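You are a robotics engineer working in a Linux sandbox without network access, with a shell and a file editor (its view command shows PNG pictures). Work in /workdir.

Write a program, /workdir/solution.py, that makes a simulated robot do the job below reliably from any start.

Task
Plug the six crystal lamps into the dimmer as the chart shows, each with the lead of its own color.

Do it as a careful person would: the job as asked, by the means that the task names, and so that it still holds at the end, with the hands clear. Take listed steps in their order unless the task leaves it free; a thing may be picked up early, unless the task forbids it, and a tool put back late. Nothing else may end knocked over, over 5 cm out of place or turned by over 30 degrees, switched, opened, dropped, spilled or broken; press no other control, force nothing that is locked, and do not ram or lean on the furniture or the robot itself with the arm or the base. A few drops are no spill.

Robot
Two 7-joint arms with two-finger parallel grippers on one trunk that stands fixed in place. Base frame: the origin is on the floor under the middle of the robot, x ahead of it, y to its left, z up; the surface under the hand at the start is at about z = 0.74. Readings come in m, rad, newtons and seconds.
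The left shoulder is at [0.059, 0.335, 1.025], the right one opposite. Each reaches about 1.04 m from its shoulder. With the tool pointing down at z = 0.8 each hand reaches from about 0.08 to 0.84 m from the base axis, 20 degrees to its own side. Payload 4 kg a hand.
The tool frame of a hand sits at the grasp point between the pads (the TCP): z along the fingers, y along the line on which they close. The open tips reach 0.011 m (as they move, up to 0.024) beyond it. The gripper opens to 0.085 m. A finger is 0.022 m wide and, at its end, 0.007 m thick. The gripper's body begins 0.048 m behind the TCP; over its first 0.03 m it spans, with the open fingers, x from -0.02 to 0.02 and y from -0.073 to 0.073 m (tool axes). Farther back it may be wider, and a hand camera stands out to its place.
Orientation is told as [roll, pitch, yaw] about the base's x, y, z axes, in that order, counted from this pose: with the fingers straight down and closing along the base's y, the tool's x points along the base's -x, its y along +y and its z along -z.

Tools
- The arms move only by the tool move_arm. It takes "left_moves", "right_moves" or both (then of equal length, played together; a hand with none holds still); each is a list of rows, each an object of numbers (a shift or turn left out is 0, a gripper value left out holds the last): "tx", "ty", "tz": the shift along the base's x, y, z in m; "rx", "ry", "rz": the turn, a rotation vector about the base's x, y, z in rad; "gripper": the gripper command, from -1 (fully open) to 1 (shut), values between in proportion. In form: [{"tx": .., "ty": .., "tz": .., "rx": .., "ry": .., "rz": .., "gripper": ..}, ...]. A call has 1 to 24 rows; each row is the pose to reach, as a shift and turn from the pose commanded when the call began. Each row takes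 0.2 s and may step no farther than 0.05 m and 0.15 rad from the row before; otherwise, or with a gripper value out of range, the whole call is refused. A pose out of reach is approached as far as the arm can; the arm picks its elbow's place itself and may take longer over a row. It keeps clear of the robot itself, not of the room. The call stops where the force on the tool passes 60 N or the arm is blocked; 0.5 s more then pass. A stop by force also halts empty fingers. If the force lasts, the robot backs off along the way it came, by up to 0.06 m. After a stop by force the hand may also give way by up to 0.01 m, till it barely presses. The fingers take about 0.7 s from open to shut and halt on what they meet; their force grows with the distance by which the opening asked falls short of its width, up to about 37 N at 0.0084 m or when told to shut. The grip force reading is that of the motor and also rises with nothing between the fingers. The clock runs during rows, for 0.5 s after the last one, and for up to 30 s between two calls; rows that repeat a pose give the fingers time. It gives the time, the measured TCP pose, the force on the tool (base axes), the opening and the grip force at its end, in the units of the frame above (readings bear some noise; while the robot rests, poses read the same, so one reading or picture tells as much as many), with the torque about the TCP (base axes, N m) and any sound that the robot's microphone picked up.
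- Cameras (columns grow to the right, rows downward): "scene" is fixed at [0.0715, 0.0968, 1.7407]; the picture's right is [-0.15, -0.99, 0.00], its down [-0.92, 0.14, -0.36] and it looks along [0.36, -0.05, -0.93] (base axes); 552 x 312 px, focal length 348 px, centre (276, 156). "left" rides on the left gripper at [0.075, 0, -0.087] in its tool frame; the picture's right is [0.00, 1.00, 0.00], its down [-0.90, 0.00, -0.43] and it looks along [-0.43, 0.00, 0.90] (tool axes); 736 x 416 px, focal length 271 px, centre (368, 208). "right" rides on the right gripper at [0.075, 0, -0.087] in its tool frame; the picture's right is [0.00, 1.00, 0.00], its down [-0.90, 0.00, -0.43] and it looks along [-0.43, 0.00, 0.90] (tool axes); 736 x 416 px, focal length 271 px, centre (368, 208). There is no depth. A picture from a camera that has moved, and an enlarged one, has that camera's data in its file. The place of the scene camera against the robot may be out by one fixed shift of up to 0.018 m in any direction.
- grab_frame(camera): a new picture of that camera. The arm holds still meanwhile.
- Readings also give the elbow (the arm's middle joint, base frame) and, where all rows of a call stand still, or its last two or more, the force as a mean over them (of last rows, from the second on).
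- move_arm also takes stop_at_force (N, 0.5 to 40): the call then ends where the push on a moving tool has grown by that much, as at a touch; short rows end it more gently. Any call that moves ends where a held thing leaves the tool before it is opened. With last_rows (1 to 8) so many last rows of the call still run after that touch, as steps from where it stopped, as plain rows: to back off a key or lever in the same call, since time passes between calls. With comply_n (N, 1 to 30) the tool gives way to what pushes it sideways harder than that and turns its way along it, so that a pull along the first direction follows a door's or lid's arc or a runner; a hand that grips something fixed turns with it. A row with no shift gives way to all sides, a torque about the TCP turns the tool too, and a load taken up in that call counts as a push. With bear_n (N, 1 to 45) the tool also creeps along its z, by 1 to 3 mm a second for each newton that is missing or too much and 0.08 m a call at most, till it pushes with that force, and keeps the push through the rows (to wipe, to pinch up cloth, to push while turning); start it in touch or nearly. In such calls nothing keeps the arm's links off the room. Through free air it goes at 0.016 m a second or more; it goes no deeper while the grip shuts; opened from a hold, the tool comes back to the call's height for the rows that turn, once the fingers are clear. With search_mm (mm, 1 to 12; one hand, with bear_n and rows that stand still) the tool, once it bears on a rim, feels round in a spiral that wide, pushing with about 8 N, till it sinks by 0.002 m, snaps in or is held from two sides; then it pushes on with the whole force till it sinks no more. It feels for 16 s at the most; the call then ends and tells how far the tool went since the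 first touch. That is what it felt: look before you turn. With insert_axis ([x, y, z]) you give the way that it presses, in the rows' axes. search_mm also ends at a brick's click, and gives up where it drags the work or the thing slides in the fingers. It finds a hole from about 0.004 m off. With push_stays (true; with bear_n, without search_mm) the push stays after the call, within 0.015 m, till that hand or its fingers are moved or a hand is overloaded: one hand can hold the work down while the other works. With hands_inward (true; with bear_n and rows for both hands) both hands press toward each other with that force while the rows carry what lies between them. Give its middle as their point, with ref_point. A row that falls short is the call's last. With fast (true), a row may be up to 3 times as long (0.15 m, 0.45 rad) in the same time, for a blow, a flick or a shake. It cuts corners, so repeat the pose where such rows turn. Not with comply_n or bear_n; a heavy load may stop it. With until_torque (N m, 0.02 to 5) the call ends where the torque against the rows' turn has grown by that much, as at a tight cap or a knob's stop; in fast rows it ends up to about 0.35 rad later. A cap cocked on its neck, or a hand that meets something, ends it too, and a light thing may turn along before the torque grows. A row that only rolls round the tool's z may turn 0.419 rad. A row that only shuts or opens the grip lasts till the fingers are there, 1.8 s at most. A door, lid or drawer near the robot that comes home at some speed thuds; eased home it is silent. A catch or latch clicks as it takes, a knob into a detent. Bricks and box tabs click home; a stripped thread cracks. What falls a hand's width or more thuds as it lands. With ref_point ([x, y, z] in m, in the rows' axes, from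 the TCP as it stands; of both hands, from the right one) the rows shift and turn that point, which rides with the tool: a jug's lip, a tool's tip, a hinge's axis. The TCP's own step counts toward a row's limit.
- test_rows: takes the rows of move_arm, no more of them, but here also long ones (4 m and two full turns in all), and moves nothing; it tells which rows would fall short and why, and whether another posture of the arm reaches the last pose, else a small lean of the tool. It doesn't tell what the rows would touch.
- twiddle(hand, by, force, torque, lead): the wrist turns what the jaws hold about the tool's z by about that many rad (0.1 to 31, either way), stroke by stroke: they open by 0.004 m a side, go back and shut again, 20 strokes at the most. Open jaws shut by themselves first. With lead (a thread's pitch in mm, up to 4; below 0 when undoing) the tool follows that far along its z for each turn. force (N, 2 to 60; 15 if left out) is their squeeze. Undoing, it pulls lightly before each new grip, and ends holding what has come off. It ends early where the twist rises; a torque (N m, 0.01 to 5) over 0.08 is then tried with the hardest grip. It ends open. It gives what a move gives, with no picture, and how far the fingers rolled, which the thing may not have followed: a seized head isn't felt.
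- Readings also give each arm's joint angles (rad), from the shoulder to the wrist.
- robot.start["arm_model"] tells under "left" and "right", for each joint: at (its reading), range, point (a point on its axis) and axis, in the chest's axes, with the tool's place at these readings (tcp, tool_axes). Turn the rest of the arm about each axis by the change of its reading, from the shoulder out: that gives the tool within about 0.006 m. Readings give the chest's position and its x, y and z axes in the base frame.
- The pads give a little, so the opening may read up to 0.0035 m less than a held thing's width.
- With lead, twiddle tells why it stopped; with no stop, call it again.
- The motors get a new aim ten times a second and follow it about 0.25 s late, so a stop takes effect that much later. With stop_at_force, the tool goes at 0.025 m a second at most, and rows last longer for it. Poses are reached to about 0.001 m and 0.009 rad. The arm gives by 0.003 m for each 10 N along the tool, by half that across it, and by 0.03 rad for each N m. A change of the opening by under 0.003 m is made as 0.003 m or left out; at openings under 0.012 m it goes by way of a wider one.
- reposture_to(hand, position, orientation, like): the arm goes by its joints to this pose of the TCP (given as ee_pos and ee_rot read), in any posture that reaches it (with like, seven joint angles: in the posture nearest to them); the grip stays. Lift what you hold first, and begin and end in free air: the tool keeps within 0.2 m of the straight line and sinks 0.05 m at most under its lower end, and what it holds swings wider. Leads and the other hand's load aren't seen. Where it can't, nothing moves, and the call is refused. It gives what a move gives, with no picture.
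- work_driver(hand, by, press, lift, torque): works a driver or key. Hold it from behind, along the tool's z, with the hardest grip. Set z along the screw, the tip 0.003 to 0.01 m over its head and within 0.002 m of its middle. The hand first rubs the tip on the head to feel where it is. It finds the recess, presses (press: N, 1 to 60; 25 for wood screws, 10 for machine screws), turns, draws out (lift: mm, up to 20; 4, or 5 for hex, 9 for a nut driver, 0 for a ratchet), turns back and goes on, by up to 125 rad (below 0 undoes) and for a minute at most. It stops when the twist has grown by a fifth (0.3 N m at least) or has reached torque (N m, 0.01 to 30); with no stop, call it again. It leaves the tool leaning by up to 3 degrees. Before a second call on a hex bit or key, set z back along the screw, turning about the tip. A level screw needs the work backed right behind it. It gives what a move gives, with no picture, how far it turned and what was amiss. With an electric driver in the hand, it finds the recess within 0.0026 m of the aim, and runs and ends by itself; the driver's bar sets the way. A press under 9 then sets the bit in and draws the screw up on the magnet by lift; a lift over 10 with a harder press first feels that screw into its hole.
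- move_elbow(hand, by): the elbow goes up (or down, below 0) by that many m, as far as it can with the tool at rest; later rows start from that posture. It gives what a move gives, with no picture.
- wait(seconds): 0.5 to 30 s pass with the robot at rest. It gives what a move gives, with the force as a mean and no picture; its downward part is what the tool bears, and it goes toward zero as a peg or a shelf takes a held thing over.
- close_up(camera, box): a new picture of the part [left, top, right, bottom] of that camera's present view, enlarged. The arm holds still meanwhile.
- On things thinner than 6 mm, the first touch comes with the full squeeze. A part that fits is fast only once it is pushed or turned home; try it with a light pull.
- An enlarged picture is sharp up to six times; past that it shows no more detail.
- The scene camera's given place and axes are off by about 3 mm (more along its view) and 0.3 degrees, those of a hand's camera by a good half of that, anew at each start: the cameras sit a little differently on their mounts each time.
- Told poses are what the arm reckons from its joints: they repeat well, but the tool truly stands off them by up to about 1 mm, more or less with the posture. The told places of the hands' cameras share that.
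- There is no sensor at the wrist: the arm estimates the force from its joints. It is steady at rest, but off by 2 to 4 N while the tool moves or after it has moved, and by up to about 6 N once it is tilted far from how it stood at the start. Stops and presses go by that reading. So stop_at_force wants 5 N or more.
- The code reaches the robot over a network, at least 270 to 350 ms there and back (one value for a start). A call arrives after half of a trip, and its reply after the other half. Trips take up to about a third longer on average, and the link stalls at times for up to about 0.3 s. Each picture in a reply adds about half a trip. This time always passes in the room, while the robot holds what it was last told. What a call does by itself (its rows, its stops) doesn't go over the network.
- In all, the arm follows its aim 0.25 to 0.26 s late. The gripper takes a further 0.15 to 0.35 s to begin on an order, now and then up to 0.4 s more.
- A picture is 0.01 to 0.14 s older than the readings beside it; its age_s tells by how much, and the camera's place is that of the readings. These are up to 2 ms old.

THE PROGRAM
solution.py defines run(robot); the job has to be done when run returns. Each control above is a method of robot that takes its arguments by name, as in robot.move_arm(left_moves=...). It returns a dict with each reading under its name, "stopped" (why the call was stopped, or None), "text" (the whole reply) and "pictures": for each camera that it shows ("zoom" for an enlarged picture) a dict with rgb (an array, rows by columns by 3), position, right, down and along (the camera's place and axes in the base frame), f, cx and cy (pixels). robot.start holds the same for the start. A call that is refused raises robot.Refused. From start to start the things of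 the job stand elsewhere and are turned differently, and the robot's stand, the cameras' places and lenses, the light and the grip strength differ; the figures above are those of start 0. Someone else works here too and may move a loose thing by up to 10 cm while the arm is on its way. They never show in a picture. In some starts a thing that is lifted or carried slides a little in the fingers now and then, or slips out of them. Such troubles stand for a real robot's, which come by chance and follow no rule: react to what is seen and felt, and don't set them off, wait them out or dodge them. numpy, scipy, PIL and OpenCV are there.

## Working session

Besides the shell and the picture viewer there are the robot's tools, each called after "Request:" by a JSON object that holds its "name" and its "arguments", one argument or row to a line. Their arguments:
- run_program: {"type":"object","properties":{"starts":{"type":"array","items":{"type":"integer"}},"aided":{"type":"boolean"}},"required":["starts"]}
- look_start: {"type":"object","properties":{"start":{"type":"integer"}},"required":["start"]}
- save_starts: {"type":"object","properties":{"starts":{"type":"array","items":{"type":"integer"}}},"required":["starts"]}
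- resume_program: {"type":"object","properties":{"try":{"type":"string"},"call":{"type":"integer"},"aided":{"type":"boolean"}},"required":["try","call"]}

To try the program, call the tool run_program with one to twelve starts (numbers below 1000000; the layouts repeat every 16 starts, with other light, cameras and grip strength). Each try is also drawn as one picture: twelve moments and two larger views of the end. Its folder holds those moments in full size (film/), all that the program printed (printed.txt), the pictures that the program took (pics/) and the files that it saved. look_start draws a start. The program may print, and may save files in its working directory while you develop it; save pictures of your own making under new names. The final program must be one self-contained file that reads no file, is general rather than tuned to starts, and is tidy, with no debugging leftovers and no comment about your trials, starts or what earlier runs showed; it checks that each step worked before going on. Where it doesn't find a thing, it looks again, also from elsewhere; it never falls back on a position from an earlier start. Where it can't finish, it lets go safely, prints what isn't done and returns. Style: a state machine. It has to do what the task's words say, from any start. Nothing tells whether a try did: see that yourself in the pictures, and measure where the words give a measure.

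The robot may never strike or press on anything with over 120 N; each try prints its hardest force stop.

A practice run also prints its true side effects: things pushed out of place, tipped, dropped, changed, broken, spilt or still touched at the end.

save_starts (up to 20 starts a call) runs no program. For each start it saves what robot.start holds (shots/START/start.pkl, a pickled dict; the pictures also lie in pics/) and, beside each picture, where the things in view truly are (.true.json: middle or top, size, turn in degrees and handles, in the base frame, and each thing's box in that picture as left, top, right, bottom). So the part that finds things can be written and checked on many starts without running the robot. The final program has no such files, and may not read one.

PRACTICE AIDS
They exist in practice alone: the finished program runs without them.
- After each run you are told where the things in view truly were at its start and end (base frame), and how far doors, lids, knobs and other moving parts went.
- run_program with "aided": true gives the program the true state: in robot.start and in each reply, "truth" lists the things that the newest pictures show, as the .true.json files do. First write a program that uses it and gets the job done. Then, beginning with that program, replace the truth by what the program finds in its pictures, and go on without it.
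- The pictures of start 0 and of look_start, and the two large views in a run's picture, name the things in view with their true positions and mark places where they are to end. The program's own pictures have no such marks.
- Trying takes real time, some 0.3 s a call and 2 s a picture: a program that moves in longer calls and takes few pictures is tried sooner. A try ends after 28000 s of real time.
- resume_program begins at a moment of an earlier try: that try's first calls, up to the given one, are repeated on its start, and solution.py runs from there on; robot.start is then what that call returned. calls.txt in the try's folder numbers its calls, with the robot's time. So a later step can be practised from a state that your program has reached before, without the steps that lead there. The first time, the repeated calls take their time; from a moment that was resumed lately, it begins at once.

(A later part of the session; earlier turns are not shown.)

View /workdir/v/end.png

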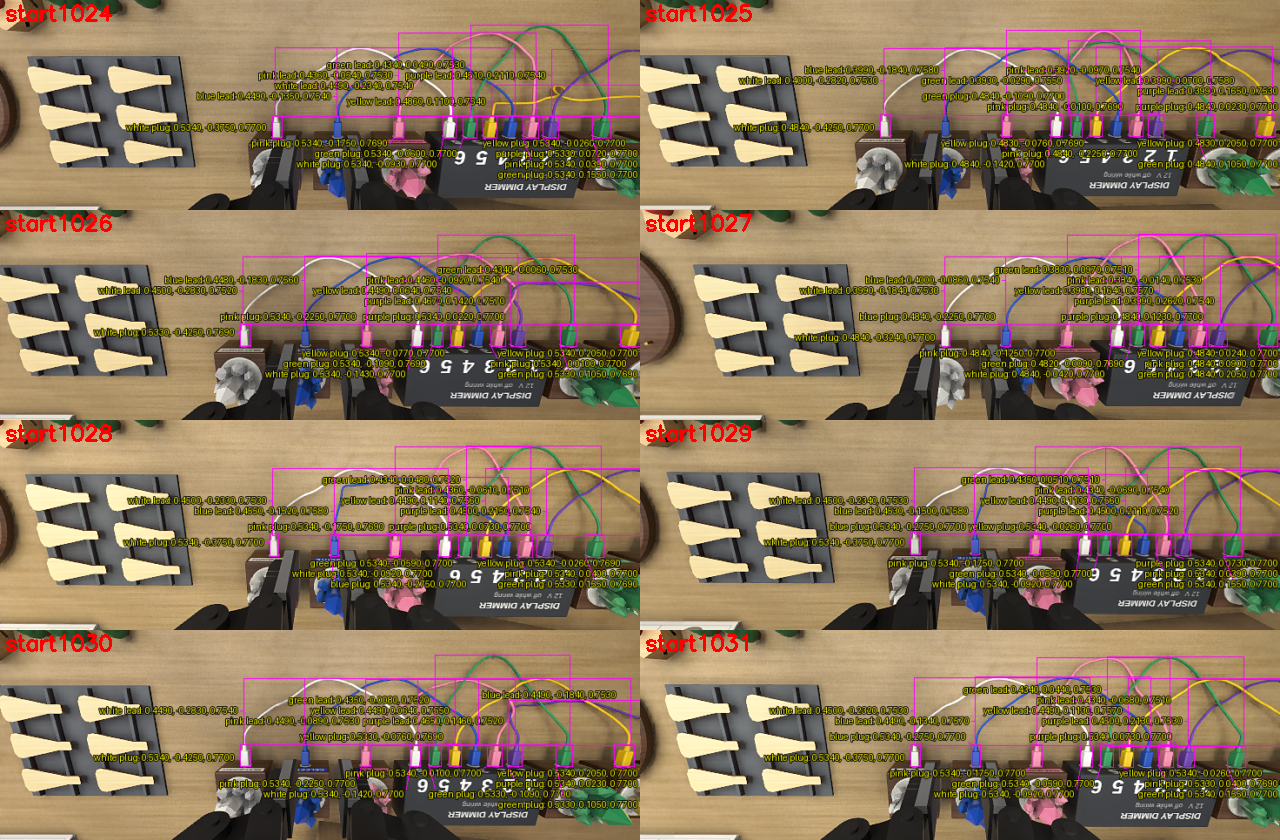

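Request:
{"name": "run_program", "arguments": {
  "starts": [1027],
  "aided": true
}}

```text
start 1027: the program ran to its end; ended at 960 s after 432 calls; force stops 0; side effects: none; picture: runs/042_start1027/film.png
truly, at the start (base frame, m): yellow lead middle [0.292, 0.396, 0.743]; yellow plug middle [0.41, 0.4, 0.746], turned -105.0 degrees; yellow plug middle [0.393, 0.334, 0.746], turned -105.0 degrees; purple lead middle [0.262, 0.262, 0.743]; purple plug middle [0.378, 0.284, 0.746], turned -96.0 degrees; purple plug middle [0.371, 0.216, 0.746], turned -96.0 degrees; pink lead middle [0.333, 0.175, 0.743]; pink plug middle [0.451, 0.179, 0.746], turned -105.0 degrees; pink plug middle [0.433, 0.113, 0.746], turned -105.0 degrees; green lead middle [0.288, -0.042, 0.743]; green plug middle [0.4, -0.078, 0.746], turned -91.0 degrees; green plug middle [0.401, -0.01, 0.746], turned -91.0 degrees; white lead middle [0.301, -0.119, 0.743]; white plug middle [0.401, -0.168, 0.746], turned -103.0 degrees; white plug middle [0.422, -0.112, 0.746], turned -91.0 degrees; blue lead middle [0.313, -0.225, 0.743]
truly, at the end (base frame, m): yellow lead middle [0.398, 0.164, 0.757]; yellow plug middle [0.483, 0.305, 0.77], turned -90.0 degrees; yellow plug middle [0.484, 0.024, 0.77], turned -90.0 degrees; purple lead middle [0.399, 0.263, 0.754]; purple plug middle [0.484, 0.123, 0.77], turned -90.0 degrees; pink lead middle [0.384, -0.014, 0.753]; pink plug middle [0.484, 0.09, 0.77], turned -90.0 degrees; pink plug middle [0.484, -0.125, 0.77], turned -90.0 degrees; green lead middle [0.384, 0.096, 0.751]; green plug middle [0.484, -0.009, 0.77], turned -91.0 degrees; green plug middle [0.484, 0.205, 0.77], turned -90.0 degrees; white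 lead middle [0.4, -0.185, 0.753]; white plug middle [0.484, -0.325, 0.77], turned -90.0 degrees; white plug middle [0.484, -0.042, 0.77], turned -90.0 degrees; blue lead middle [0.4, -0.086, 0.755]; blue plug middle [0.484, -0.225, 0.77], turned -90.0 degrees
```

```bash
cd /workdir && ls && cat build.sh && wc -l src/* && md5sum final_b.py solution.py && diff -r src src_040 && echo same
```

```text
__pycache__
ana.py
arms_dev.py
ba.py
build.sh
callmap.py
col.py
collect.py
devrun.py
devstress.py
devwrap.py
endview.py
ev.py
exp.py
explore_lib.py
final_a.py
final_b.py
mkres.py
mkres2.py
mont.py
old_sol.py
pics
pm.py
pv.py
runs
shots
solution.py
src
src_019
src_027
src_033
src_039
src_040
start0
t.py
t_ba.py
t_ba2.py
t_ba3.py
t_ba4.py
t_ba5.py
t_chart.py
t_check.py
t_fit.py
t_fit2.py
t_force.py
t_grip.py
t_held.py
t_look.py
t_moved.py
t_near.py
t_order.py
t_plugs.py
t_post.py
t_slip.py
t_survey.py
t_sv.py
t_tilt0.py
t_tow.py
t_wig.py
tq.py
tr.py
v
#!/bin/bash
# build.sh [dev [extra.py]]
cd /workdir; cat src/*.py > solution.py
if [ "$1" = dev ]; then cat devwrap.py >> solution.py; cat ${2:-devrun.py} >> solution.py; fi
python3 -m py_compile solution.py
   83 src/a_base.py
   22 src/b_rings.py
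  189 src/c_survey.py
  259 src/d_plugs.py
  139 src/e_arm.py
  519 src/f_job.py
 1211 total
c93d83e6426e74eefd500593daea03ca  final_b.py
903e5f9e04c257a8e36de9ad73e5d983  solution.py
same
```

```bash
cd /workdir && cat src/f_job.py
```

```text
# Gripper commands. NARROW fits round a plug; ASTRIDE fits round its boot, but not round its body.
OPEN, NARROW, ASTRIDE, SHUT = -1.0, 0.45, 0.82, 1.0
PITCH = -0.1
FINGER_REACH, FINGER_HALF_WIDTH = 0.024, 0.011
TUG = 13  # The pull at which a cord counts as caught, in N.
CLEAR_Z = 0.96  # The height from which no plugged cord reaches up to the fingers.
GIVE = 0.0006  # How far the arm yields to a push toward the row, in m for each N.
MOST_ATTEMPTS, MOST_CHECKS, MOST_TROUBLES = 25, 10, 30
# The corners of the fingertips, the knuckles, the gripper's body and its camera, in the tool's frame.
HAND_OUTLINE = np.array([[x * a, y * b, z] for a in (-1, 1) for b in (-1, 1) for x, y, z in (
    (0.011, 0.019, 0.024), (0.015, 0.04, -0.025), (0.02, 0.065, -0.06), (0.04, 0.05, -0.1))]
    + [[0.1, -0.025, -0.07], [0.1, 0.025, -0.07]])
# Views of the row for the left hand: how far in front of it, how far out from its middle, height, pitch and yaw.
SURVEY_VIEWS = ((0.12, 0.15, 0.95, -0.6, 0.0), (0.08, 0.03, 0.83, -0.65, 0.0), (0.07, 0.12, 0.85, -0.5, 0.5),
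                (0.07, 0.19, 0.86, -0.45, -0.5), (0.10, 0.30, 0.93, -0.45, 0.0), (0.04, 0.32, 0.87, -0.3, 0.0))
SEARCH_VIEWS = ((0.06, 0.36, 0.88, 0.0, 0.0), (0.06, 0.21, 0.88, 0.0, 0.0), (0.06, 0.06, 0.88, 0.0, 0.0),
                (0.13, 0.10, 0.92, 0.1, 0.0), (0.12, 0.30, 0.92, 0.2, 0.0))
CHECK_VIEWS = ((0.03, 0.32, 0.87, -0.3, 0.0), (0.03, 0.20, 0.87, -0.3, 0.0), (0.03, 0.05, 0.87, -0.3, 0.0))
# Shifts of the viewpoint for a second and a third look.
OTHER_LOOKS = np.array([[0.0, 0.0, 0.0], [-0.02, -0.04, -0.02], [-0.01, 0.03, 0.02]])
# Where the plug is aimed at, against the socket's middle. The hand dips under the push, so the aim is high.
AIMS = np.outer([0.0011, -0.0012, 0.0032], Z)

Grip = namedtuple("Grip", "position axes point yaw")


def grip_at(point, yaw, pitch, clearance):
    """A grip with the fingertips on both sides of that point, that far above the table."""
    axes = orientation(pitch, yaw)
    tips = np.append(point[:2], TABLE_Z + clearance + FINGER_HALF_WIDTH * abs(np.sin(pitch)))
    return Grip(tips - FINGER_REACH * axes[:, 2], axes, point, yaw)


class Job:
    """The state machine. Each state is a method that returns the next state."""

    def __init__(self, robot):
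        self.sounds = []
        self.arms = {hand: Arm(robot, hand, self.sounds) for hand in HANDS}
        self.face_x, self.middle_y = 0.5, 0.0
        self.ports = self.lamps = None
        # A lead's end is named (colour, "lamp") or (colour, "port").
        self.sockets = {}
        self.done, self.pressed, self.caught = set(), set(), set()
        self.attempts, self.tows = Counter(), Counter()
        self.troubles = self.checks = 0
        self.views, self.false_sightings, self.missed_grips = [], [], []
        self.arm = self.end = self.plug = self.grip = self.around = None
        # While a plug is held: the tool's position and axes in that plug's frame, as four columns.
        self.hold = None

    def run(self):
        state = self.find_row
        while state is not None:
            try:
                state = state()
            except Trouble:
                self.troubles += 1
                state = self.recover if self.troubles < 2 * MOST_TROUBLES else self.report

    # Helpers

    def rest(self, arm, out=0.30):
        position, axes = np.array([self.face_x - 0.08, out * arm.side, 1.04]), orientation(0.2)
        if not (arm.is_at(position, axes) and arm.posture_is_sound):
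            if arm.position[2] < CLEAR_Z - 0.01:
                arm.rise(CLEAR_Z)
            arm.mend_posture()
            arm.move(position, axes, NARROW)

    def tour(self, arm, stops, shift=np.zeros(3)):
        """Pictures from those stops along the arm's half of the row."""
        pictures = []
        for back, out, height, pitch, yaw in stops:
            position = np.array([self.face_x - back, self.middle_y + out * arm.side, height]) + shift
            arm.glide(position, orientation(pitch, yaw * arm.side), OPEN)
            pictures.append(arm.picture())
        self.rest(arm)
        return pictures

    def clears_row(self, position, axes):
        points = position + HAND_OUTLINE @ axes.T
        beyond, height = points[:, 0] - self.face_x, points[:, 2] - TABLE_Z
        return not ((beyond > -0.003) & (height < 0.073) | (beyond > 0.012) & (height < 0.135)).any()

    def meets_plugged(self, grip):
        """Whether the fingers would come down on a plug that sits in its socket."""
        points = [self.sockets[end] - 0.005 * step * X for end in self.done for step in range(1, 9)]
        offsets = (np.reshape(points, (-1, 3)) - grip.point) @ plug_axes(grip.yaw)
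        return (np.abs(offsets[:, :2]) < [0.015, 0.023]).all(axis=1).any()

    def loose_plugs(self, view, colour):
        """The plugs of that colour in that view, without those that sit in their sockets."""
        homes = [view.project(self.sockets[end] + HOME) for end in self.done if end[0] == colour]
        return [plug for plug in view.plugs(colour) if all(
            np.linalg.norm(view.project(plug.centre) - home) * np.linalg.norm(plug.centre - view.origin)
            > 0.016 * view.f for home in homes)]

    def clutter(self, centre, yaw):
        """How much of the place for a plug and the fingers is taken up by other leads."""
        grid = patch(centre * [1, 1, 0] + LYING_Z * Z, yaw, (-0.03, 0.03), (-0.022, 0.022), 0.002)
        view = min(self.views, key=lambda view: np.linalg.norm(view.origin - centre))
        return view.sample(view.share(self.plug.colour)[1], grid).mean()

    def strain(self, centre):
        """How much too far that place for the plug is from the socket that holds the lead's other end."""
        anchor = other_end(self.end)
        return max(np.linalg.norm(centre - self.sockets[anchor]) - 0.28, 0) if anchor in self.done else 0

    # States

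    def find_row(self):
        """Finds out roughly where the row of sockets stands."""
        for arm in self.arms.values():
            self.rest(arm, 0.36)
        arm = self.arms["right"]
        for shift in OTHER_LOOKS:
            arm.move(np.array([0.41, 0.0, 0.95]) + shift, orientation(-0.6), OPEN)
            view = View(arm.picture())
            face_x = face_distance(view)
            rings = [] if face_x is None else [point for _, point in ring_peaks(view, face_x, 0.012)]
            if len(rings) >= len(COLOURS):
                ports, _ = split_row(np.array(sorted(rings, key=lambda point: -point[1])))
                self.face_x, self.middle_y = face_x, ports[:, 1].mean()
                return self.measure_row
        return self.finish

    def measure_row(self):
        """Measures the sockets with both hands' cameras and tells the lamps by their colours."""
        pictures = []
        for shift in OTHER_LOOKS:
            for hand in ("right", "left"):
                pictures += [(hand, picture) for picture in self.tour(self.arms[hand], SURVEY_VIEWS, shift)]
            measured = locate_sockets(pictures, self.face_x)
            if measured is None:
                continue
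            sockets, errors = measured
            self.ports, lamps = split_row(sockets)
            colours = lamp_colours([View(picture, errors[hand]) for hand, picture in pictures], lamps)
            if colours is not None:
                self.face_x, self.lamps = sockets[:, 0].mean(), dict(zip(colours, lamps))
                for hand, arm in self.arms.items():
                    arm.errors = errors[hand]
                return self.read_plan
        return self.finish

    def read_plan(self):
        """Reads from the chart which port belongs to which lamp."""
        arm, middle = self.arms["right"], self.ports.mean(axis=0)
        self.rest(self.arms["left"], 0.36)
        for shift in np.concatenate([OTHER_LOOKS, 2 * OTHER_LOOKS[1:]]):
            arm.move(np.array([0.41, 0.0, 0.95]) + shift, orientation(-0.6), OPEN)
            column, row = View(arm.picture(), arm.errors).project(middle + 0.015 * Z)
            digits = port_digits(View(arm.picture((column - 130, row - 73, column + 130, row + 73)), arm.errors),
                                 self.ports)
            arm.move(np.array([0.44, 0.0, 1.22]) + shift)
            plan = read_chart(View(arm.picture((128, 0, 608, 271))), digits)
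            if plan is not None:
                for colour, lamp in self.lamps.items():
                    self.sockets[colour, "lamp"], self.sockets[colour, "port"] = lamp, self.ports[plan[colour]]
                return self.look
        return self.finish

    def look(self):
        """Looks over the table from above."""
        if "pop" in self.sounds or self.done == set(self.sockets):
            return self.check
        self.views = []
        for arm in self.arms.values():
            self.rest(arm)
            self.views.append(LeadView(arm.picture(), arm.errors, self.face_x))
        return self.choose() or self.search

    def search(self):
        """Looks from closer by for plugs that didn't show from above."""
        for arm in self.arms.values():
            self.views += [LeadView(picture, arm.errors, self.face_x) for picture in self.tour(arm, SEARCH_VIEWS)]
        return self.choose() or self.check

    def choose(self):
        """Pairs the loose plugs with their sockets, left with left, and picks the one to go next."""
        loose = {}
        for colour in COLOURS:
            ends = [end for end in self.sockets if end[0] == colour and end not in self.done]
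            seen = [plug for view in self.views for plug in self.loose_plugs(view, colour)] if ends else []
            plugs = distinct(seen, [plug for plug in self.false_sightings if plug.colour == colour])[:len(ends)]
            if plugs:
                ways = np.square([[plug.centre[1] - self.sockets[end][1] for end in ends] for plug in plugs])
                loose.update({ends[j]: plugs[i] for i, j in zip(*linear_sum_assignment(ways))})
        loose = {end: plug for end, plug in loose.items() if self.attempts[end] < MOST_ATTEMPTS}
        if not loose:
            return None
        costs = order_costs(loose, self.sockets, self.done)
        self.end = min(loose, key=lambda end: costs[end] + loose[end].misfit + 0.1 * self.attempts[end])
        self.plug = loose[self.end]
        self.attempts[self.end] += 1
        self.pressed.clear()
        self.take_arm(self.plug.centre[1], self.sockets[self.end][1])
        return self.approach

    def take_arm(self, *places):
        """Picks the arm for work at these places along the row, and gets the other one out of its way."""
        self.arm, idle = (self.arms[hand] for hand in (HANDS if sum(places) > 0 else HANDS[::-1]))
        self.rest(idle, 0.40 if min(place * self.arm.side for place in places) < -0.05 else 0.30)

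    def approach(self):
        """Hovers over the plug till a close look shows it where it was expected. If the looks disagree, it is towed."""
        arm, sighting = self.arm, self.plug
        yaw = arm.yaw_for(wrap(2 * self.plug.yaw) / 2)
        for _ in range(4):
            pitch = next((pitch for pitch in (PITCH, 0.1) if arm.reaches(
                *grip_at(self.plug.centre, yaw, pitch, 0.07)[:2])), 0.3)
            position, axes, _, _ = grip_at(self.plug.centre + 0.008 * heading(yaw), yaw, pitch, 0.075)
            while not self.clears_row(position, axes):
                position = position - 0.005 * X
            present_yaw = arm.read("ee_rot")[2]
            if np.linalg.norm((position - arm.position)[:2]) > 0.05 or abs(yaw - present_yaw) > 0.5:
                arm.move(np.append(position[:2], 0.9), orientation(pitch, (yaw + present_yaw) / 2))
                arm.move(arm.position, axes)
            arm.move(position, axes, NARROW)
            view = LeadView(arm.picture(), arm.errors, self.face_x)
            plugs = self.loose_plugs(view, self.plug.colour)
            if not plugs:
                break
            expected = self.plug.centre
            self.plug = min(plugs, key=lambda plug: np.linalg.norm(plug.centre - expected) + 0.1 * plug.misfit)
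            self.around = Surroundings(view, self.plug, {colour for colour, _ in self.done})
            hovered, yaw = yaw, arm.yaw_for(self.plug.yaw)
            if np.linalg.norm(self.plug.centre - expected) < 0.012 and abs(yaw - hovered) < 0.3:
                return self.plan_grip
        self.false_sightings.append(sighting)
        return self.tow if plugs else self.look

    def possible_grip(self, point, yaw, clearance):
        for pitch in (PITCH, 0.0, 0.15, 0.3):
            grip = grip_at(point, self.arm.yaw_for(yaw), pitch, clearance)
            if self.arm.reaches(grip.position, grip.axes) and self.clears_row(grip.position, grip.axes):
                return grip
        return None

    def plan_grip(self):
        """Takes the plug by its body where nothing is in the fingers' way. Otherwise it is towed clear first.

        A cord that seems to hang beside the plug may just lie there, so after a tow the grasp is tried all the same.
        """
        plug, around = self.plug, self.around
        options = []
        for behind, aside in itertools.product((0.004, 0.0, 0.008), (0.0, -0.004, 0.004)):
            grip = self.possible_grip(plug.centre + plug_axes(plug.yaw) @ [-behind, aside, 0.0], plug.yaw, 0.004)
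            if grip is None:
                continue
            along = (-behind - 0.012, -behind + 0.012)
            beside = max(around.taken(plug.centre, plug.yaw, along, across)[0]
                         for across in ((aside - 0.02, -0.008), (0.009, aside + 0.021)))
            hanging = around.taken(plug.centre, plug.yaw, along, (aside - 0.015, aside + 0.0155))[1]
            blocked = beside > 150 or around.covered(along) or self.meets_plugged(grip)
            if self.tows[self.end] >= (3 if blocked else 1 if hanging > 12 else 0):
                oddness = 10000 * abs(aside) + 5000 * abs(behind - 0.004)
                options.append((beside + hanging + oddness + 200 * self.misses(grip, 0.003), grip))
        if not options or self.end in self.caught:
            return self.tow
        self.grip = min(options, key=lambda option: option[0])[1]
        return self.grasp

    def misses(self, grip, reach):
        """How often a grip has failed near that one."""
        return sum(np.linalg.norm(grip.point - missed.point) < reach for missed in self.missed_grips)

    def close_on(self, grip, force, gaps):
        """Lowers the fingers to that grip and shuts them. Tells whether they hold a thing as wide as they should."""
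        arm = self.arm
        self.missed_grips.append(grip)
        arm.move(grip.position + 0.02 * Z, grip.axes, stop_at_force=TUG)
        arm.glide(grip.position, grip.axes, stop_at_force=force)
        if arm.position[2] < grip.position[2] + 0.002:
            arm.grip(SHUT)
            if gaps[0] < arm.gap < gaps[1]:
                self.missed_grips.pop()
                return True
        return False

    def let_go(self):
        self.arm.grip(NARROW)
        self.hold = None
        self.arm.rise(self.arm.position[2] + 0.035)

    def bring(self, position, axes=None):
        """Moves the held plug. That ends in trouble where the cord tugs or the plug is lost."""
        self.arm.move(position, axes, step=0.02, stop_at_force=TUG)
        if not self.arm.holds_plug or np.linalg.norm(self.arm.read("ft_force")) > TUG:
            raise Trouble("the plug is lost or its cord is caught")

    def hand_pose(self, centre, yaw=0.0):
        """The tool's pose that puts the held plug there."""
        pose = plug_axes(yaw) @ self.hold
        return centre + pose[:, 0], pose[:, 1:]

    def grasp(self):
        """Takes the plug, draws its tip out from under what lies ahead, and lifts it."""
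        arm, plug = self.arm, self.plug
        self.tows[self.end] = 0
        if not self.close_on(self.grip, 12, PLUG_GAPS):
            self.let_go()
            return self.tow if self.attempts[self.end] > 1 else self.look
        self.hold = plug_axes(plug.yaw).T @ np.column_stack([arm.position - plug.centre, self.grip.axes])
        self.hold[1, 0] = 0.0
        if max(self.around.taken(plug.centre, plug.yaw, (0.008, 0.028), (-0.006, 0.006))) > 10:
            self.bring(arm.position - 0.02 * heading(plug.yaw) + 0.002 * Z)
        self.bring(arm.position + 0.03 * Z)
        fit_to_insert = self.hold[0, 1] < 0 and self.hold[0, 3] > -0.01
        return self.carry if fit_to_insert else self.lay_down

    def tow(self):
        """Takes the cord where it lies free and pulls the plug out to a clearer place.

        If the cord has caught on the way to the socket, the plug is pulled out from under the cords that cross it.
        """
        arm, plug, around = self.arm, self.plug, self.around
        self.tows[self.end] += 1
        fence = around.last_crossing() if self.end in self.caught else 0
        self.caught.discard(self.end)
        options = []
        for index, (point, yaw) in enumerate(around.cord[fence + 2:fence + 24]):
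            grip = self.possible_grip(point, wrap(yaw), 0.0005)
            if grip is not None:
                crowding = max(around.taken(point, yaw, (-0.013, 0.013), (-0.017, 0.017)))
                doubts = self.misses(grip, 0.012) + self.meets_plugged(grip)
                options.append((crowding + 200 * doubts + 2 * index, grip, yaw))
        if not options:
            return self.rake if around.cord else self.look
        _, self.grip, yaw = min(options, key=lambda option: option[0])

        def cost(way):
            centre, position = plug.centre + way, self.grip.position + way
            possible = arm.reaches(position, self.grip.axes) and self.clears_row(position, self.grip.axes)
            off_ground = max(0.33 - centre[0], centre[0] - (self.face_x - 0.07), 0)
            return (max(around.taken(centre, plug.yaw, (-0.02, 0.025), (-0.02, 0.02))) + 500 * (not possible)
                    + 5000 * (off_ground + self.strain(centre)) + 400 * np.linalg.norm(way))

        way = min((aside * heading(yaw + np.pi / 2) - (fence * CORD_STEP + back) * heading(yaw)
                   for back in (0.025, 0.04, 0.055, 0.07) for aside in (0.0, -0.015, 0.015, -0.03, 0.03)), key=cost)
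        if self.close_on(self.grip, 8, CORD_GAPS):
            arm.glide(arm.position + 0.003 * Z)
            if not arm.glide(arm.position + way, step=0.01, stop_at_force=TUG):
                self.missed_grips.append(self.grip)
        self.let_go()
        return self.look

    def rake(self):
        """Draws a cord that runs too near the row to be gripped away from there, with the shut fingertips."""
        arm, options = self.arm, []
        for index, (point, _) in enumerate(self.around.cord):
            too_near = max(point[0] + 0.029 - self.face_x, 0)
            grip = grip_at(point + (0.015 - too_near) * X, 0.0, PITCH, 0.0005)
            crowding = max(self.around.taken(grip.point, 0.0, (-0.012, 0.012), (-0.01, 0.01)))
            options.append((crowding + 50000 * too_near + 200 * self.misses(grip, 0.008) + 2 * index, grip))
        self.grip = min(options, key=lambda option: option[0])[1]
        self.missed_grips.append(self.grip)
        arm.move(self.grip.position + 0.08 * Z, self.grip.axes, SHUT)
        if arm.glide(self.grip.position, self.grip.axes, stop_at_force=8):
            arm.glide(arm.position - 0.06 * X, stop_at_force=TUG)
            arm.glide(arm.position + 0.01 * X, stop_at_force=TUG)
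        arm.rise(CLEAR_Z)
        return self.look

    def carry(self):
        """Brings the plug before its socket, over the other cords."""
        position, axes = self.hand_pose(self.sockets[self.end] + [-0.08, 0.0, 0.04])
        self.bring(np.array([min(self.arm.position[0], position[0]), self.arm.position[1], position[2]]))
        self.bring(position, axes)
        self.bring(position + [0.045, 0.0, -0.02], axes)
        return self.insert

    def push(self, distance, slope, force):
        """Pushes toward the row with up to that force, and tells whether a plug snapped home."""
        steps = 0.002 * np.arange(1, int(distance / 0.002) + 2)
        heard = len(self.sounds)
        self.arm.rows([{"tx": step, "tz": step * slope} for step in steps[:24].tolist()], stop_at_force=force)
        if not self.arm.reply["stopped"]:
            self.arm.rows([{"tx": min(GIVE * float(self.arm.read("ft_force")[0]), 0.0)}])
        return "snap" in self.sounds[heard:]

    def barrel_is_in(self):
        """Feels whether the held plug has entered its socket, for then it can't be moved sideways."""
        start = self.arm.position
        self.arm.rows([{"tx": -0.0015, "ty": side} for side in (0.0, 0.002, 0.004)])
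        moved = self.arm.position[1] - start[1]
        self.arm.rows([{"ty": -0.004}])
        return moved < 0.002

    def insert(self):
        """Pushes the plug in till it snaps. Where it stays on the rim, the aim is shifted."""
        arm = self.arm
        home, axes = self.hand_pose(self.sockets[self.end] + HOME)
        for aim in AIMS:
            for gap in (0.008, 0.005, 0.003):
                arm.glide(home + aim - (BARREL_LENGTH + gap) * X, axes, step=0.01, stop_at_force=12)
            for slope, force in ((0.06, 15), (0.12, 26)):
                if arm.holds_plug and self.push(home[0] - arm.position[0] + GIVE * force, slope, force):
                    self.done.add(self.end)
                    self.let_go()
                    return self.look
            if not arm.holds_plug:
                return self.recover
            if self.barrel_is_in():
                self.push(0.015, 0.06, 15)
                self.let_go()
                return self.seat
        arm.glide(home - 0.03 * X, axes, step=0.01)
        self.bring(home + [-0.06, 0.0, 0.03], axes)
        return self.lay_down

    def press_home(self, end):
        """Pushes a plug that sits in its socket from behind, with the fingers astride its boot. Tells if it is home."""
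        arm, axes = self.arm, orientation(PITCH)
        tips = self.sockets[end] - (2 * BODY_HALF[0] + FINGER_HALF_WIDTH) * X - 0.002 * Z
        home = tips - FINGER_REACH * axes[:, 2]
        arm.move(home + [-0.006, 0.0, 0.035], axes, NARROW, stop_at_force=TUG)
        arm.glide(home - 0.006 * X, axes, step=0.01, stop_at_force=10)
        arm.grip(ASTRIDE)
        for force in (20, 32, 40):
            snapped = self.push(home[0] - arm.position[0] + GIVE * force + 0.004, 0.06, force)
            if snapped or arm.position[0] > home[0] - 0.001:
                break
        is_home = snapped or abs(arm.position[0] - home[0] - 0.001) < 0.003
        arm.glide(arm.position - 0.003 * X)
        self.let_go()
        return is_home

    def seat(self):
        """Presses home a plug that the grip couldn't push all the way."""
        if not self.press_home(self.end):
            return self.check
        self.done.add(self.end)
        return self.look

    def lay_down(self):
        """Lays the held plug on a free place, pointing at the row as far as the wrist allows."""
        arm = self.arm
        backward = self.hold[0, 1] > 0
        yaw = wrap(arm.YAW_RANGE[arm.hand][int(self.plug.yaw < 0)] + np.pi) if backward else 0.0

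        def cost(spot):
            pose = self.hand_pose(spot, yaw)
            possible = arm.reaches(*pose) and self.clears_row(*pose)
            way = np.linalg.norm(spot - arm.position)
            return self.clutter(spot, yaw) + 0.2 * way + 2 * self.strain(spot) + (not possible)

        spots = patch(np.array([self.face_x, arm.position[1], LYING_Z]), 0.0, (-0.16, -0.065), (-0.12, 0.121), 0.01)
        position, axes = self.hand_pose(min(spots.reshape(-1, 3), key=cost), yaw)
        self.bring(position + 0.045 * Z, axes)
        arm.glide(position, axes, step=0.01, stop_at_force=8)
        self.let_go()
        return self.look

    def check(self):
        """Looks whether each socket holds a plug of the right colour."""
        if "pop" in self.sounds:
            self.pressed.clear()
        self.sounds.clear()
        self.false_sightings.clear()
        self.checks += 1
        views = []
        for arm in self.arms.values():
            self.rest(arm)
        for arm in self.arms.values():
            views += [LeadView(picture, arm.errors, self.face_x) for picture in self.tour(arm, CHECK_VIEWS)]
        self.done = set()
        for end, socket in self.sockets.items():
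            view = min(views, key=lambda view: abs(view.origin[1] - socket[1]))
            if view.plugged_misfit(end[0], socket) < 0.55:
                self.done.add(end)
        if self.done == set(self.sockets):
            return self.firm
        return self.look if self.checks < MOST_CHECKS else self.finish

    def firm(self):
        """Presses every plug once more, since a tug on a cord may have drawn one out a little."""
        for end in sorted(self.done - self.pressed, key=lambda end: -self.sockets[end][1]):
            self.take_arm(self.sockets[end][1])
            if self.arm.position[2] > 0.9:
                self.arm.move(self.sockets[end] + [-0.06, 0.0, 0.12], orientation(PITCH))
            if self.press_home(end):
                self.pressed.add(end)
            else:
                self.done.discard(end)
        all_home = self.done == set(self.sockets) and "pop" not in self.sounds
        return self.finish if all_home or self.checks >= MOST_CHECKS else self.check

    def recover(self):
        """Slackens the cord, puts down what is held, and starts over from a look."""
        arm = self.arm
        if self.hold is not None and arm.holds_plug and arm.position[2] > self.grip.position[2] + 0.01:
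            self.caught.add(self.end)
            back = np.clip(self.grip.position[1] - arm.position[1], -0.04, 0.04)
            arm.glide(np.array([min(arm.position[0], self.face_x - 0.07), arm.position[1] + back, arm.position[2]]))
            arm.glide(np.append(arm.position[:2], self.grip.position[2]), step=0.01, stop_at_force=8)
        if arm is not None:
            self.let_go()
        if self.troubles > MOST_TROUBLES:
            return self.finish
        return self.look if self.sockets else self.find_row

    def finish(self):
        for arm in self.arms.values():
            self.rest(arm)
        return self.report

    def report(self):
        if not self.sockets:
            print("Nothing is plugged in: the sockets or the chart could not be made out.")
        for colour, place in sorted(set(self.sockets) - self.done):
            print(f"Not done: the {colour} lead isn't in its {place}.")


def run(robot):
    Job(robot).run()
```

```bash
cd /workdir && cat src/e_arm.py && cat exp.py | head -50 && cat devwrap.py && cat mkres2.py && sed -n 320,435p runs/041_start1027/calls.txt | cut -c1-200
```

```text
# What the fingers' opening may read with a plug, and with a cord, between them.
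PLUG_GAPS, CORD_GAPS = (0.011, 0.0145), (0.0005, 0.02)


class Trouble(Exception):
    """A move did not get where it was meant to."""


class Arm:
    """One arm with its gripper and its camera."""

    # Postures to keep near: the left elbow is tucked in, for it would otherwise swing out into the room.
    POSTURE = {"left": [0.9, 0.5, 0.7, 2.2, 1.8, -0.3, 0.9], "right": [-0.6, 0.6, -1.1, 1.4, 0.4, 1.6, 2.6]}
    # How far each joint may go past zero from there, and a free place and pitch at which to take that posture.
    LEEWAY = np.array([2.0, 0.0, 0.5, 0.0, 0.3, 0.3, 2.2])
    POSTURE_POSE = {"left": ([0.42, 0.2, 0.92], -0.45), "right": ([0.42, -0.3, 1.06], 0.1)}
    YAW_RANGE = {"left": (-2.2, 2.2), "right": (-2.2, 1.3)}

    def __init__(self, robot, hand, sounds):
        self.robot, self.hand, self.side, self.sounds = robot, hand, SIDE[hand], sounds
        self.reply = robot.start
        self.errors = NO_ERRORS
        self.posture_is_sound = False

    def call(self, control, **arguments):
        """Works a control, and notes where a plug is heard to snap in or to pop out."""
        try:
            reply = getattr(self.robot, control)(**arguments)
        except self.robot.Refused as refusal:
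            raise Trouble(str(refusal)) from refusal
        self.sounds.extend(sound for sound in ("pop", "snap") if sound in str(reply.get("heard")))
        return reply

    def read(self, name):
        return np.array(self.reply[f"{self.hand}_{name}"])

    def twists(self):
        """For each joint, how a turn of it moves the hand: the spin, and the drift of the base's origin."""
        model = self.robot.start["arm_model"][self.hand]
        turn, shift = np.transpose(self.reply["chest axes"]), np.array(self.reply["chest position"])
        twists = []
        for axis, point, angle in zip(model["axis"], model["point"], self.read("joint angles") - model["at"]):
            axis, point = turn @ axis, turn @ point + shift
            twists.append(np.append(axis, np.cross(point, axis)))
            step = Rotation.from_rotvec(angle * axis).as_matrix()
            turn, shift = step @ turn, step @ (shift - point) + point
        return np.array(twists)

    @property
    def holds_plug(self):
        return self.gap > PLUG_GAPS[0]

    def pose(self):
        roll, pitch, yaw = self.read("ee_rot")
        return true_pose(self.read("ee_pos"), orientation(pitch, yaw, roll), self.twists(), self.errors)

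    @property
    def position(self):
        return self.pose()[0]

    @property
    def axes(self):
        return self.pose()[1]

    @property
    def gap(self):
        return float(self.read("finger_gap"))

    def reaches(self, position, axes):
        """Whether the wrist keeps far enough from the shoulder at that pose."""
        return np.linalg.norm(position - 0.31 * axes[:, 2] - [0.059, 0.335 * self.side, 1.025]) > 0.255

    def yaw_for(self, yaw):
        """The hand's yaw for a thing with that heading. It is the reverse one where the wrist doesn't turn so far."""
        low, high = self.YAW_RANGE[self.hand]
        return yaw if low <= yaw <= high else wrap(yaw + np.pi)

    def rows(self, rows, **options):
        self.reply = self.call("move_arm", **{f"{self.hand}_moves": rows}, **options)

    def glide(self, position, axes=None, grip=None, step=0.045, **options):
        """Goes straight to a pose, and tells whether it got there."""
        axes = self.axes if axes is None else axes
        shift, turn = position - self.position, Rotation.from_matrix(axes @ self.axes.T).as_rotvec()
        count = min(int(max(np.linalg.norm(shift) / step, np.linalg.norm(turn) / 0.14)) + 1, 24)
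        rows = [dict(zip(("tx", "ty", "tz", "rx", "ry", "rz"), (np.append(shift, turn) * (i + 1) / count).tolist()))
                for i in range(count)]
        if grip is not None:
            rows[0]["gripper"] = grip
        self.rows(rows, **options)
        return not self.reply["stopped"] and self.is_at(position, axes)

    def is_at(self, position, axes):
        turn = Rotation.from_matrix(axes @ self.axes.T).magnitude()
        return np.linalg.norm(position - self.position) < 0.005 and turn < 0.06

    def move(self, position, axes=None, grip=None, **options):
        """Goes to a pose in free air."""
        axes = self.axes if axes is None else axes
        for _ in range(3):
            if self.glide(position, axes, grip, **options):
                return
            if self.reply["stopped"]:
                raise Trouble(f"the {self.hand} arm was stopped")
        self.posture_is_sound = False
        raise Trouble(f"the {self.hand} arm can't reach {np.round(position, 2)}")

    def rise(self, height):
        """Lifts the empty hand. Where a cord clings to the fingers, the hand yields to its pull till it drops off."""
        for _ in range(5):
            self.glide(np.append(self.position[:2], height), stop_at_force=8)
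            if not self.reply["stopped"]:
                return
            pull = self.read("ft_force")
            self.glide(self.position + 0.03 * pull / (np.linalg.norm(pull) + 0.1), stop_at_force=10)
        raise Trouble("a cord clings to the fingers")

    def grip(self, value):
        self.rows([{"gripper": value}])

    def mend_posture(self):
        """Takes the arm's posture anew where that is unknown, has been left, or has let a move fall short."""
        strayed = (self.read("joint angles") * np.sign(self.POSTURE[self.hand]) < -self.LEEWAY).any()
        if strayed or self.read("elbow")[1] > 0.44 or not self.posture_is_sound:
            position, pitch = self.POSTURE_POSE[self.hand]
            self.glide(np.array(position), orientation(pitch))
            self.reply = self.call("reposture_to", hand=self.hand, position=position, orientation=[0.0, pitch, 0.0],
                                   like=self.POSTURE[self.hand])
            self.posture_is_sound = True

    def picture(self, box=None):
        """What the hand's camera sees, or that part of it enlarged."""
        if box is None:
            picture = self.call("grab_frame", camera=self.hand)["pictures"][self.hand]
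        else:
            picture = self.call("close_up", camera=self.hand, box=[int(edge) for edge in box])["pictures"]["zoom"]
        return dict(picture, twists=self.twists())
def run(robot):
    import base64; st=_pk.loads(base64.b64decode("gASVHwUAAAAAAAB9lCiMAUaUjBZudW1weS5fY29yZS5tdWx0aWFycmF5lIwGc2NhbGFylJOUjAVudW1weZSMBWR0eXBllJOUjAJmOJSJiIeUUpQoSwOMATyUTk5OSv////9K/////0sAdJRiQwi7G2pkvH/hP5SGlFKUjANtaWSUaARoCkMIoMRF2x6qhr+UhpRSlIwHc29ja2V0c5R9lCiMBnB1cnBsZZSMBGxhbXCUhpRoAowMX3JlY29uc3RydWN0lJOUaAWMB25kYXJyYXmUk5RLAIWUQwFilIeUUpQoSwFLA4WUaAeMAmY4lImIh5RSlChLA2gLTk5OSv////9K/////0sAdJRiiUMYTmZ4ZZZ+4T9zv/amvr3WP3qW4KnAo+g/lHSUYmgWjARwb3J0lIaUaBpoHEsAhZRoHoeUUpQoSwFLA4WUaCSJQxgKdjDmeX/hPwJJS+uLqbI/epbgqcCj6D+UdJRijAZ5ZWxsb3eUaBeGlGgaaBxLAIWUaB6HlFKUKEsBSwOFlGgkiUMYP0rO3+Z+4T+SxIyW11jQP3qW4KnAo+g/lHSUYmgwaCiGlGgaaBxLAIWUaB6HlFKUKEsBSwOFlGgkiUMYZOcFqcl/4T+2wlEs+76av3qW4KnAo+g/lHSUYowFZ3JlZW6UaBeGlGgaaBxLAIWUaB6HlFKUKEsBSwOFlGgkiUMYo83Uajd/4T811NAbOuXDP3qW4KnAo+g/lHSUYmg/aCiGlGgaaBxLAIWUaB6HlFKUKEsBSwOFlGgkiUMY/Et2SuR/4T+kLR2Dx0yuv3qW4KnAo+g/lHSUYowEcGlua5RoF4aUaBpoHEsAhZRoHoeUUpQoSwFLA4WUaCSJQxg6n9RVQYDhP01pHIUzXMa/epbgqcCj6D+UdJRiaE5oKIaUaBpoHEsAhZRoHoeUUpQoSwFLA4WUaCSJQxiMS5B9lH/hP4h/3J4zbKQ/epbgqcCj6D+UdJRijARibHVllGgXhpRoGmgcSwCFlGgeh5RSlChLAUsDhZRoJIlDGBHhod6RgOE/duemECeU0b96luCpwKPoP5R0lGJoXWgohpRoGmgcSwCFlGgeh5RSlChLAUsDhZRoJIlDGMibABSvf+E/3IobLD0vfD96luCpwKPoP5R0lGKMBXdoaXRllGgXhpRoGmgcSwCFlGgeh5RSlChLAUsDhZRoJIlDGMHJjofigOE/YGwNwsH81796luCpwKPoP5R0lGJobGgohpRoGmgcSwCFlGgeh5RSlChLAUsDhZRoJIlDGNLzmt3+f+E/lXX1nn2Yt796luCpwKPoP5R0lGJ1jAZtb3VudHOUfZQojARsZWZ0lGgaaBxLAIWUaB6HlFKUKEsBSw2FlGgkiUNokbbqC5CSU7/aGnSAX9Mjv9woUvlawF8/BMYo6M6ZVD9JBca+sEchv43PBGTcgmm/eVj0nE7RQ79IMzKz5Kn9Ph3hwPmv+QI/e6g96xaKRz9EBt3s1aIwP27uj+Vyq1y/LoRwq9aoZr+UdJRijAVyaWdodJRoGmgcSwCFlGgeh5RSlChLAUsNhZRoJIlDaNplwShbRkc/fGVQDRFD477vr43E/2xgPwscpTpZPGW/GHDFivJATz9N02cRNo1UP4UnC0Fq2hY/x2BdhCqCTz/AhluueGxYv4ntf/5wxja/1NNdxg1KRD+TEjBTzAZUP5hk6V6qD0m/lHSUYnWMBGRvbmWUj5QoaG1oQGhlaHRoOGheaBhoKWgxaE+QdS4="))
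    robot=_Log(robot); job=Job(robot); trace=[]; _traced(robot,job,trace)
    job.face_x,job.middle_y,job.sockets,job.done=st['F'],st['mid'],st['sockets'],st['done']
    for h,a in job.arms.items(): a.errors=st['mounts'][h]; a.posture_is_sound=True; a.rows([{}])
    look=job.look; n=[0]
    def limited():
        n[0]+=1
        return look() if n[0]<=7 and len(job.done)<12 else None
    job.look=limited; job.find_row=limited
    try: job.run()
    except Exception: print(_tb.format_exc())
    finally:
        robot.save(); _pk.dump(trace,open('trace.pkl','wb'))

# ---------------- development only ----------------
import pickle as _pk, time as _tm, traceback as _tb
class _Log:
    def __init__(s,robot):
        s._r=robot; s.start=robot.start; s.Refused=robot.Refused; s.log=[]; s.truth=robot.start.get('truth'); s.tag=None; s.n=0
    def __getattr__(s,name):
        def call(**kw):
            r=getattr(s._r,name)(**kw); s.n+=1
            q={k:v for k,v in r.items() if k!='pictures'}
            q['pictures']={c:{k:(v if k!='rgb' else cv2.imencode('.png',v)[1].tobytes()) for k,v in p.items()} for c,p in r.get('pictures',{}).items()}
            s.truth=r.get('truth',s.truth); s.log.append((name,kw,q,s.tag)); return r
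        return call
    def save(s): _pk.dump(s.log,open('log.pkl','wb'))
_STATES='find_row measure_row read_plan look search approach plan_grip grasp tow rake carry insert seat lay_down check firm recover finish'.split()
def _traced(robot,job,trace):
    _pm=LeadView.plugged_misfit; job.fits={}
    def pm(view,colour,socket):
        m=_pm(view,colour,socket); e=[e for e,s in job.sockets.items() if s is socket][0]; job.fits={**job.fits,e:(round(float(m),2),0)}; return m
    LeadView.plugged_misfit=pm
    def wrap_state(name,f):
        def g():
            robot.tag=name; n0=robot.n; err=None; nxt=None
            try:
                nxt=f(); return nxt
            except Trouble as e:
                err=str(e); raise
            finally:
                trace.append(dict(state=name,n0=n0,n1=robot.n,err=err,end=job.end,plug=job.plug and tuple(job.plug),hand=job.arm and job.arm.hand,grip=job.grip and tuple(job.grip),
                  hold=job.hold,done=set(job.done),fits=getattr(job,'fits',None),attempts=Counter(job.attempts),F=job.face_x,mid=job.middle_y,sockets=job.sockets,mounts={h:a.errors for h,a in job.arms.items()}))
        return g
    for name in _STATES:
        if hasattr(job,name): setattr(job,name,wrap_state(name,getattr(job,name)))
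"""mkres2.py CALRUN N notdone... (e.g. green-port): exp.py that resumes with CALRUN's calibration; stops after N looks"""
import sys,pickle,base64
run,N=sys.argv[1],int(sys.argv[2]); nd={tuple(a.split('-')) for a in sys.argv[3:]}
t=pickle.load(open(f'runs/{run}/trace.pkl','rb'))[-1]; t['done']=set(t['sockets'])-nd
blob=base64.b64encode(pickle.dumps({k:t[k] for k in('F','mid','sockets','mounts','done')})).decode()
open('exp.py','w').write(f'''def run(robot):
    import base64; st=_pk.loads(base64.b64decode("{blob}"))
    robot=_Log(robot); job=Job(robot); trace=[]; _traced(robot,job,trace)
    job.face_x,job.middle_y,job.sockets,job.done=st['F'],st['mid'],st['sockets'],st['done']
    for h,a in job.arms.items(): a.errors=st['mounts'][h]; a.posture_is_sound=True; a.rows([{{}}])
    look=job.look; n=[0]
    def limited():
        n[0]+=1
        return look() if n[0]<={N} and len(job.done)<12 else None
    job.look=limited; job.find_row=limited
    try: job.run()
    except Exception: print(_tb.format_exc())
    finally:
        robot.save(); _pk.dump(trace,open('trace.pkl','wb'))
''')
320 711.3 s move_arm
321 713.5 s move_arm
322 719.7 s move_arm
323 721.3 s move_arm
324 723.4 s move_arm
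325 723.8 s grab_frame
326 725.4 s move_arm
327 725.8 s grab_frame
328 727.5 s move_arm
329 727.9 s grab_frame
330 732.5 s move_arm
331 734.7 s move_arm
332 736.9 s move_arm
333 737.3 s grab_frame
334 738.9 s move_arm
335 739.2 s grab_frame
336 741.2 s move_arm
337 741.5 s grab_frame
338 746.2 s move_arm
339 748.4 s move_arm
340 750.8 s move_arm
341 754.3 s move_arm
342 756.5 s move_arm
343 758.0 s move_arm
344 760.8 s move_arm
345 761.9 s move_arm
346 763.3 s move_arm
347 765.6 s move_arm
348 770.4 s move_arm
349 772.7 s move_arm
350 774.1 s move_arm
351 777.2 s move_arm
352 778.2 s move_arm
353 779.9 s move_arm
354 782.1 s move_arm
355 787.0 s move_arm
356 789.2 s move_arm
357 790.7 s move_arm
358 793.7 s move_arm
359 794.7 s move_arm
360 796.2 s move_arm
361 798.5 s move_arm
362 802.6 s move_arm
363 804.9 s move_arm
364 806.5 s move_arm
365 809.6 s move_arm
366 810.7 s move_arm
367 812.3 s move_arm
368 814.6 s move_arm
369 816.8 s move_arm
370 819.0 s move_arm
371 820.5 s move_arm
372 823.6 s move_arm
373 824.6 s move_arm
374 826.3 s move_arm
375 828.6 s move_arm
376 830.9 s move_arm
377 833.1 s move_arm
378 834.5 s move_arm
379 837.6 s move_arm
380 838.7 s move_arm
381 840.1 s move_arm
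382 842.4 s move_arm
383 844.6 s move_arm
384 847.0 s move_arm
385 848.4 s move_arm
386 851.5 s move_arm
387 852.8 s move_arm
388 854.3 s move_arm
389 856.5 s move_arm
390 862.7 s move_arm
391 865.1 s move_arm
392 868.3 s move_arm
393 871.7 s move_arm
394 874.0 s move_arm
395 876.2 s move_arm
396 879.2 s move_arm
397 880.3 s move_arm
398 881.7 s move_arm
399 884.0 s move_arm
400 886.1 s move_arm
401 888.3 s move_arm
402 889.8 s move_arm
403 892.9 s move_arm
404 894.0 s move_arm
405 895.4 s move_arm
406 897.6 s move_arm
407 901.8 s move_arm
408 904.1 s move_arm
409 905.5 s move_arm
410 908.5 s move_arm
411 909.7 s move_arm
412 911.2 s move_arm
413 913.5 s move_arm
414 918.4 s move_arm
415 920.8 s move_arm
416 922.5 s move_arm
417 925.5 s move_arm
418 926.5 s move_arm
419 928.0 s move_arm
420 930.3 s move_arm
421 935.2 s move_arm
422 937.4 s move_arm
423 938.9 s move_arm
424 941.9 s move_arm
425 942.9 s move_arm
426 944.3 s move_arm
427 946.6 s move_arm
428 952.7 s move_arm
429 954.2 s move_arm
```

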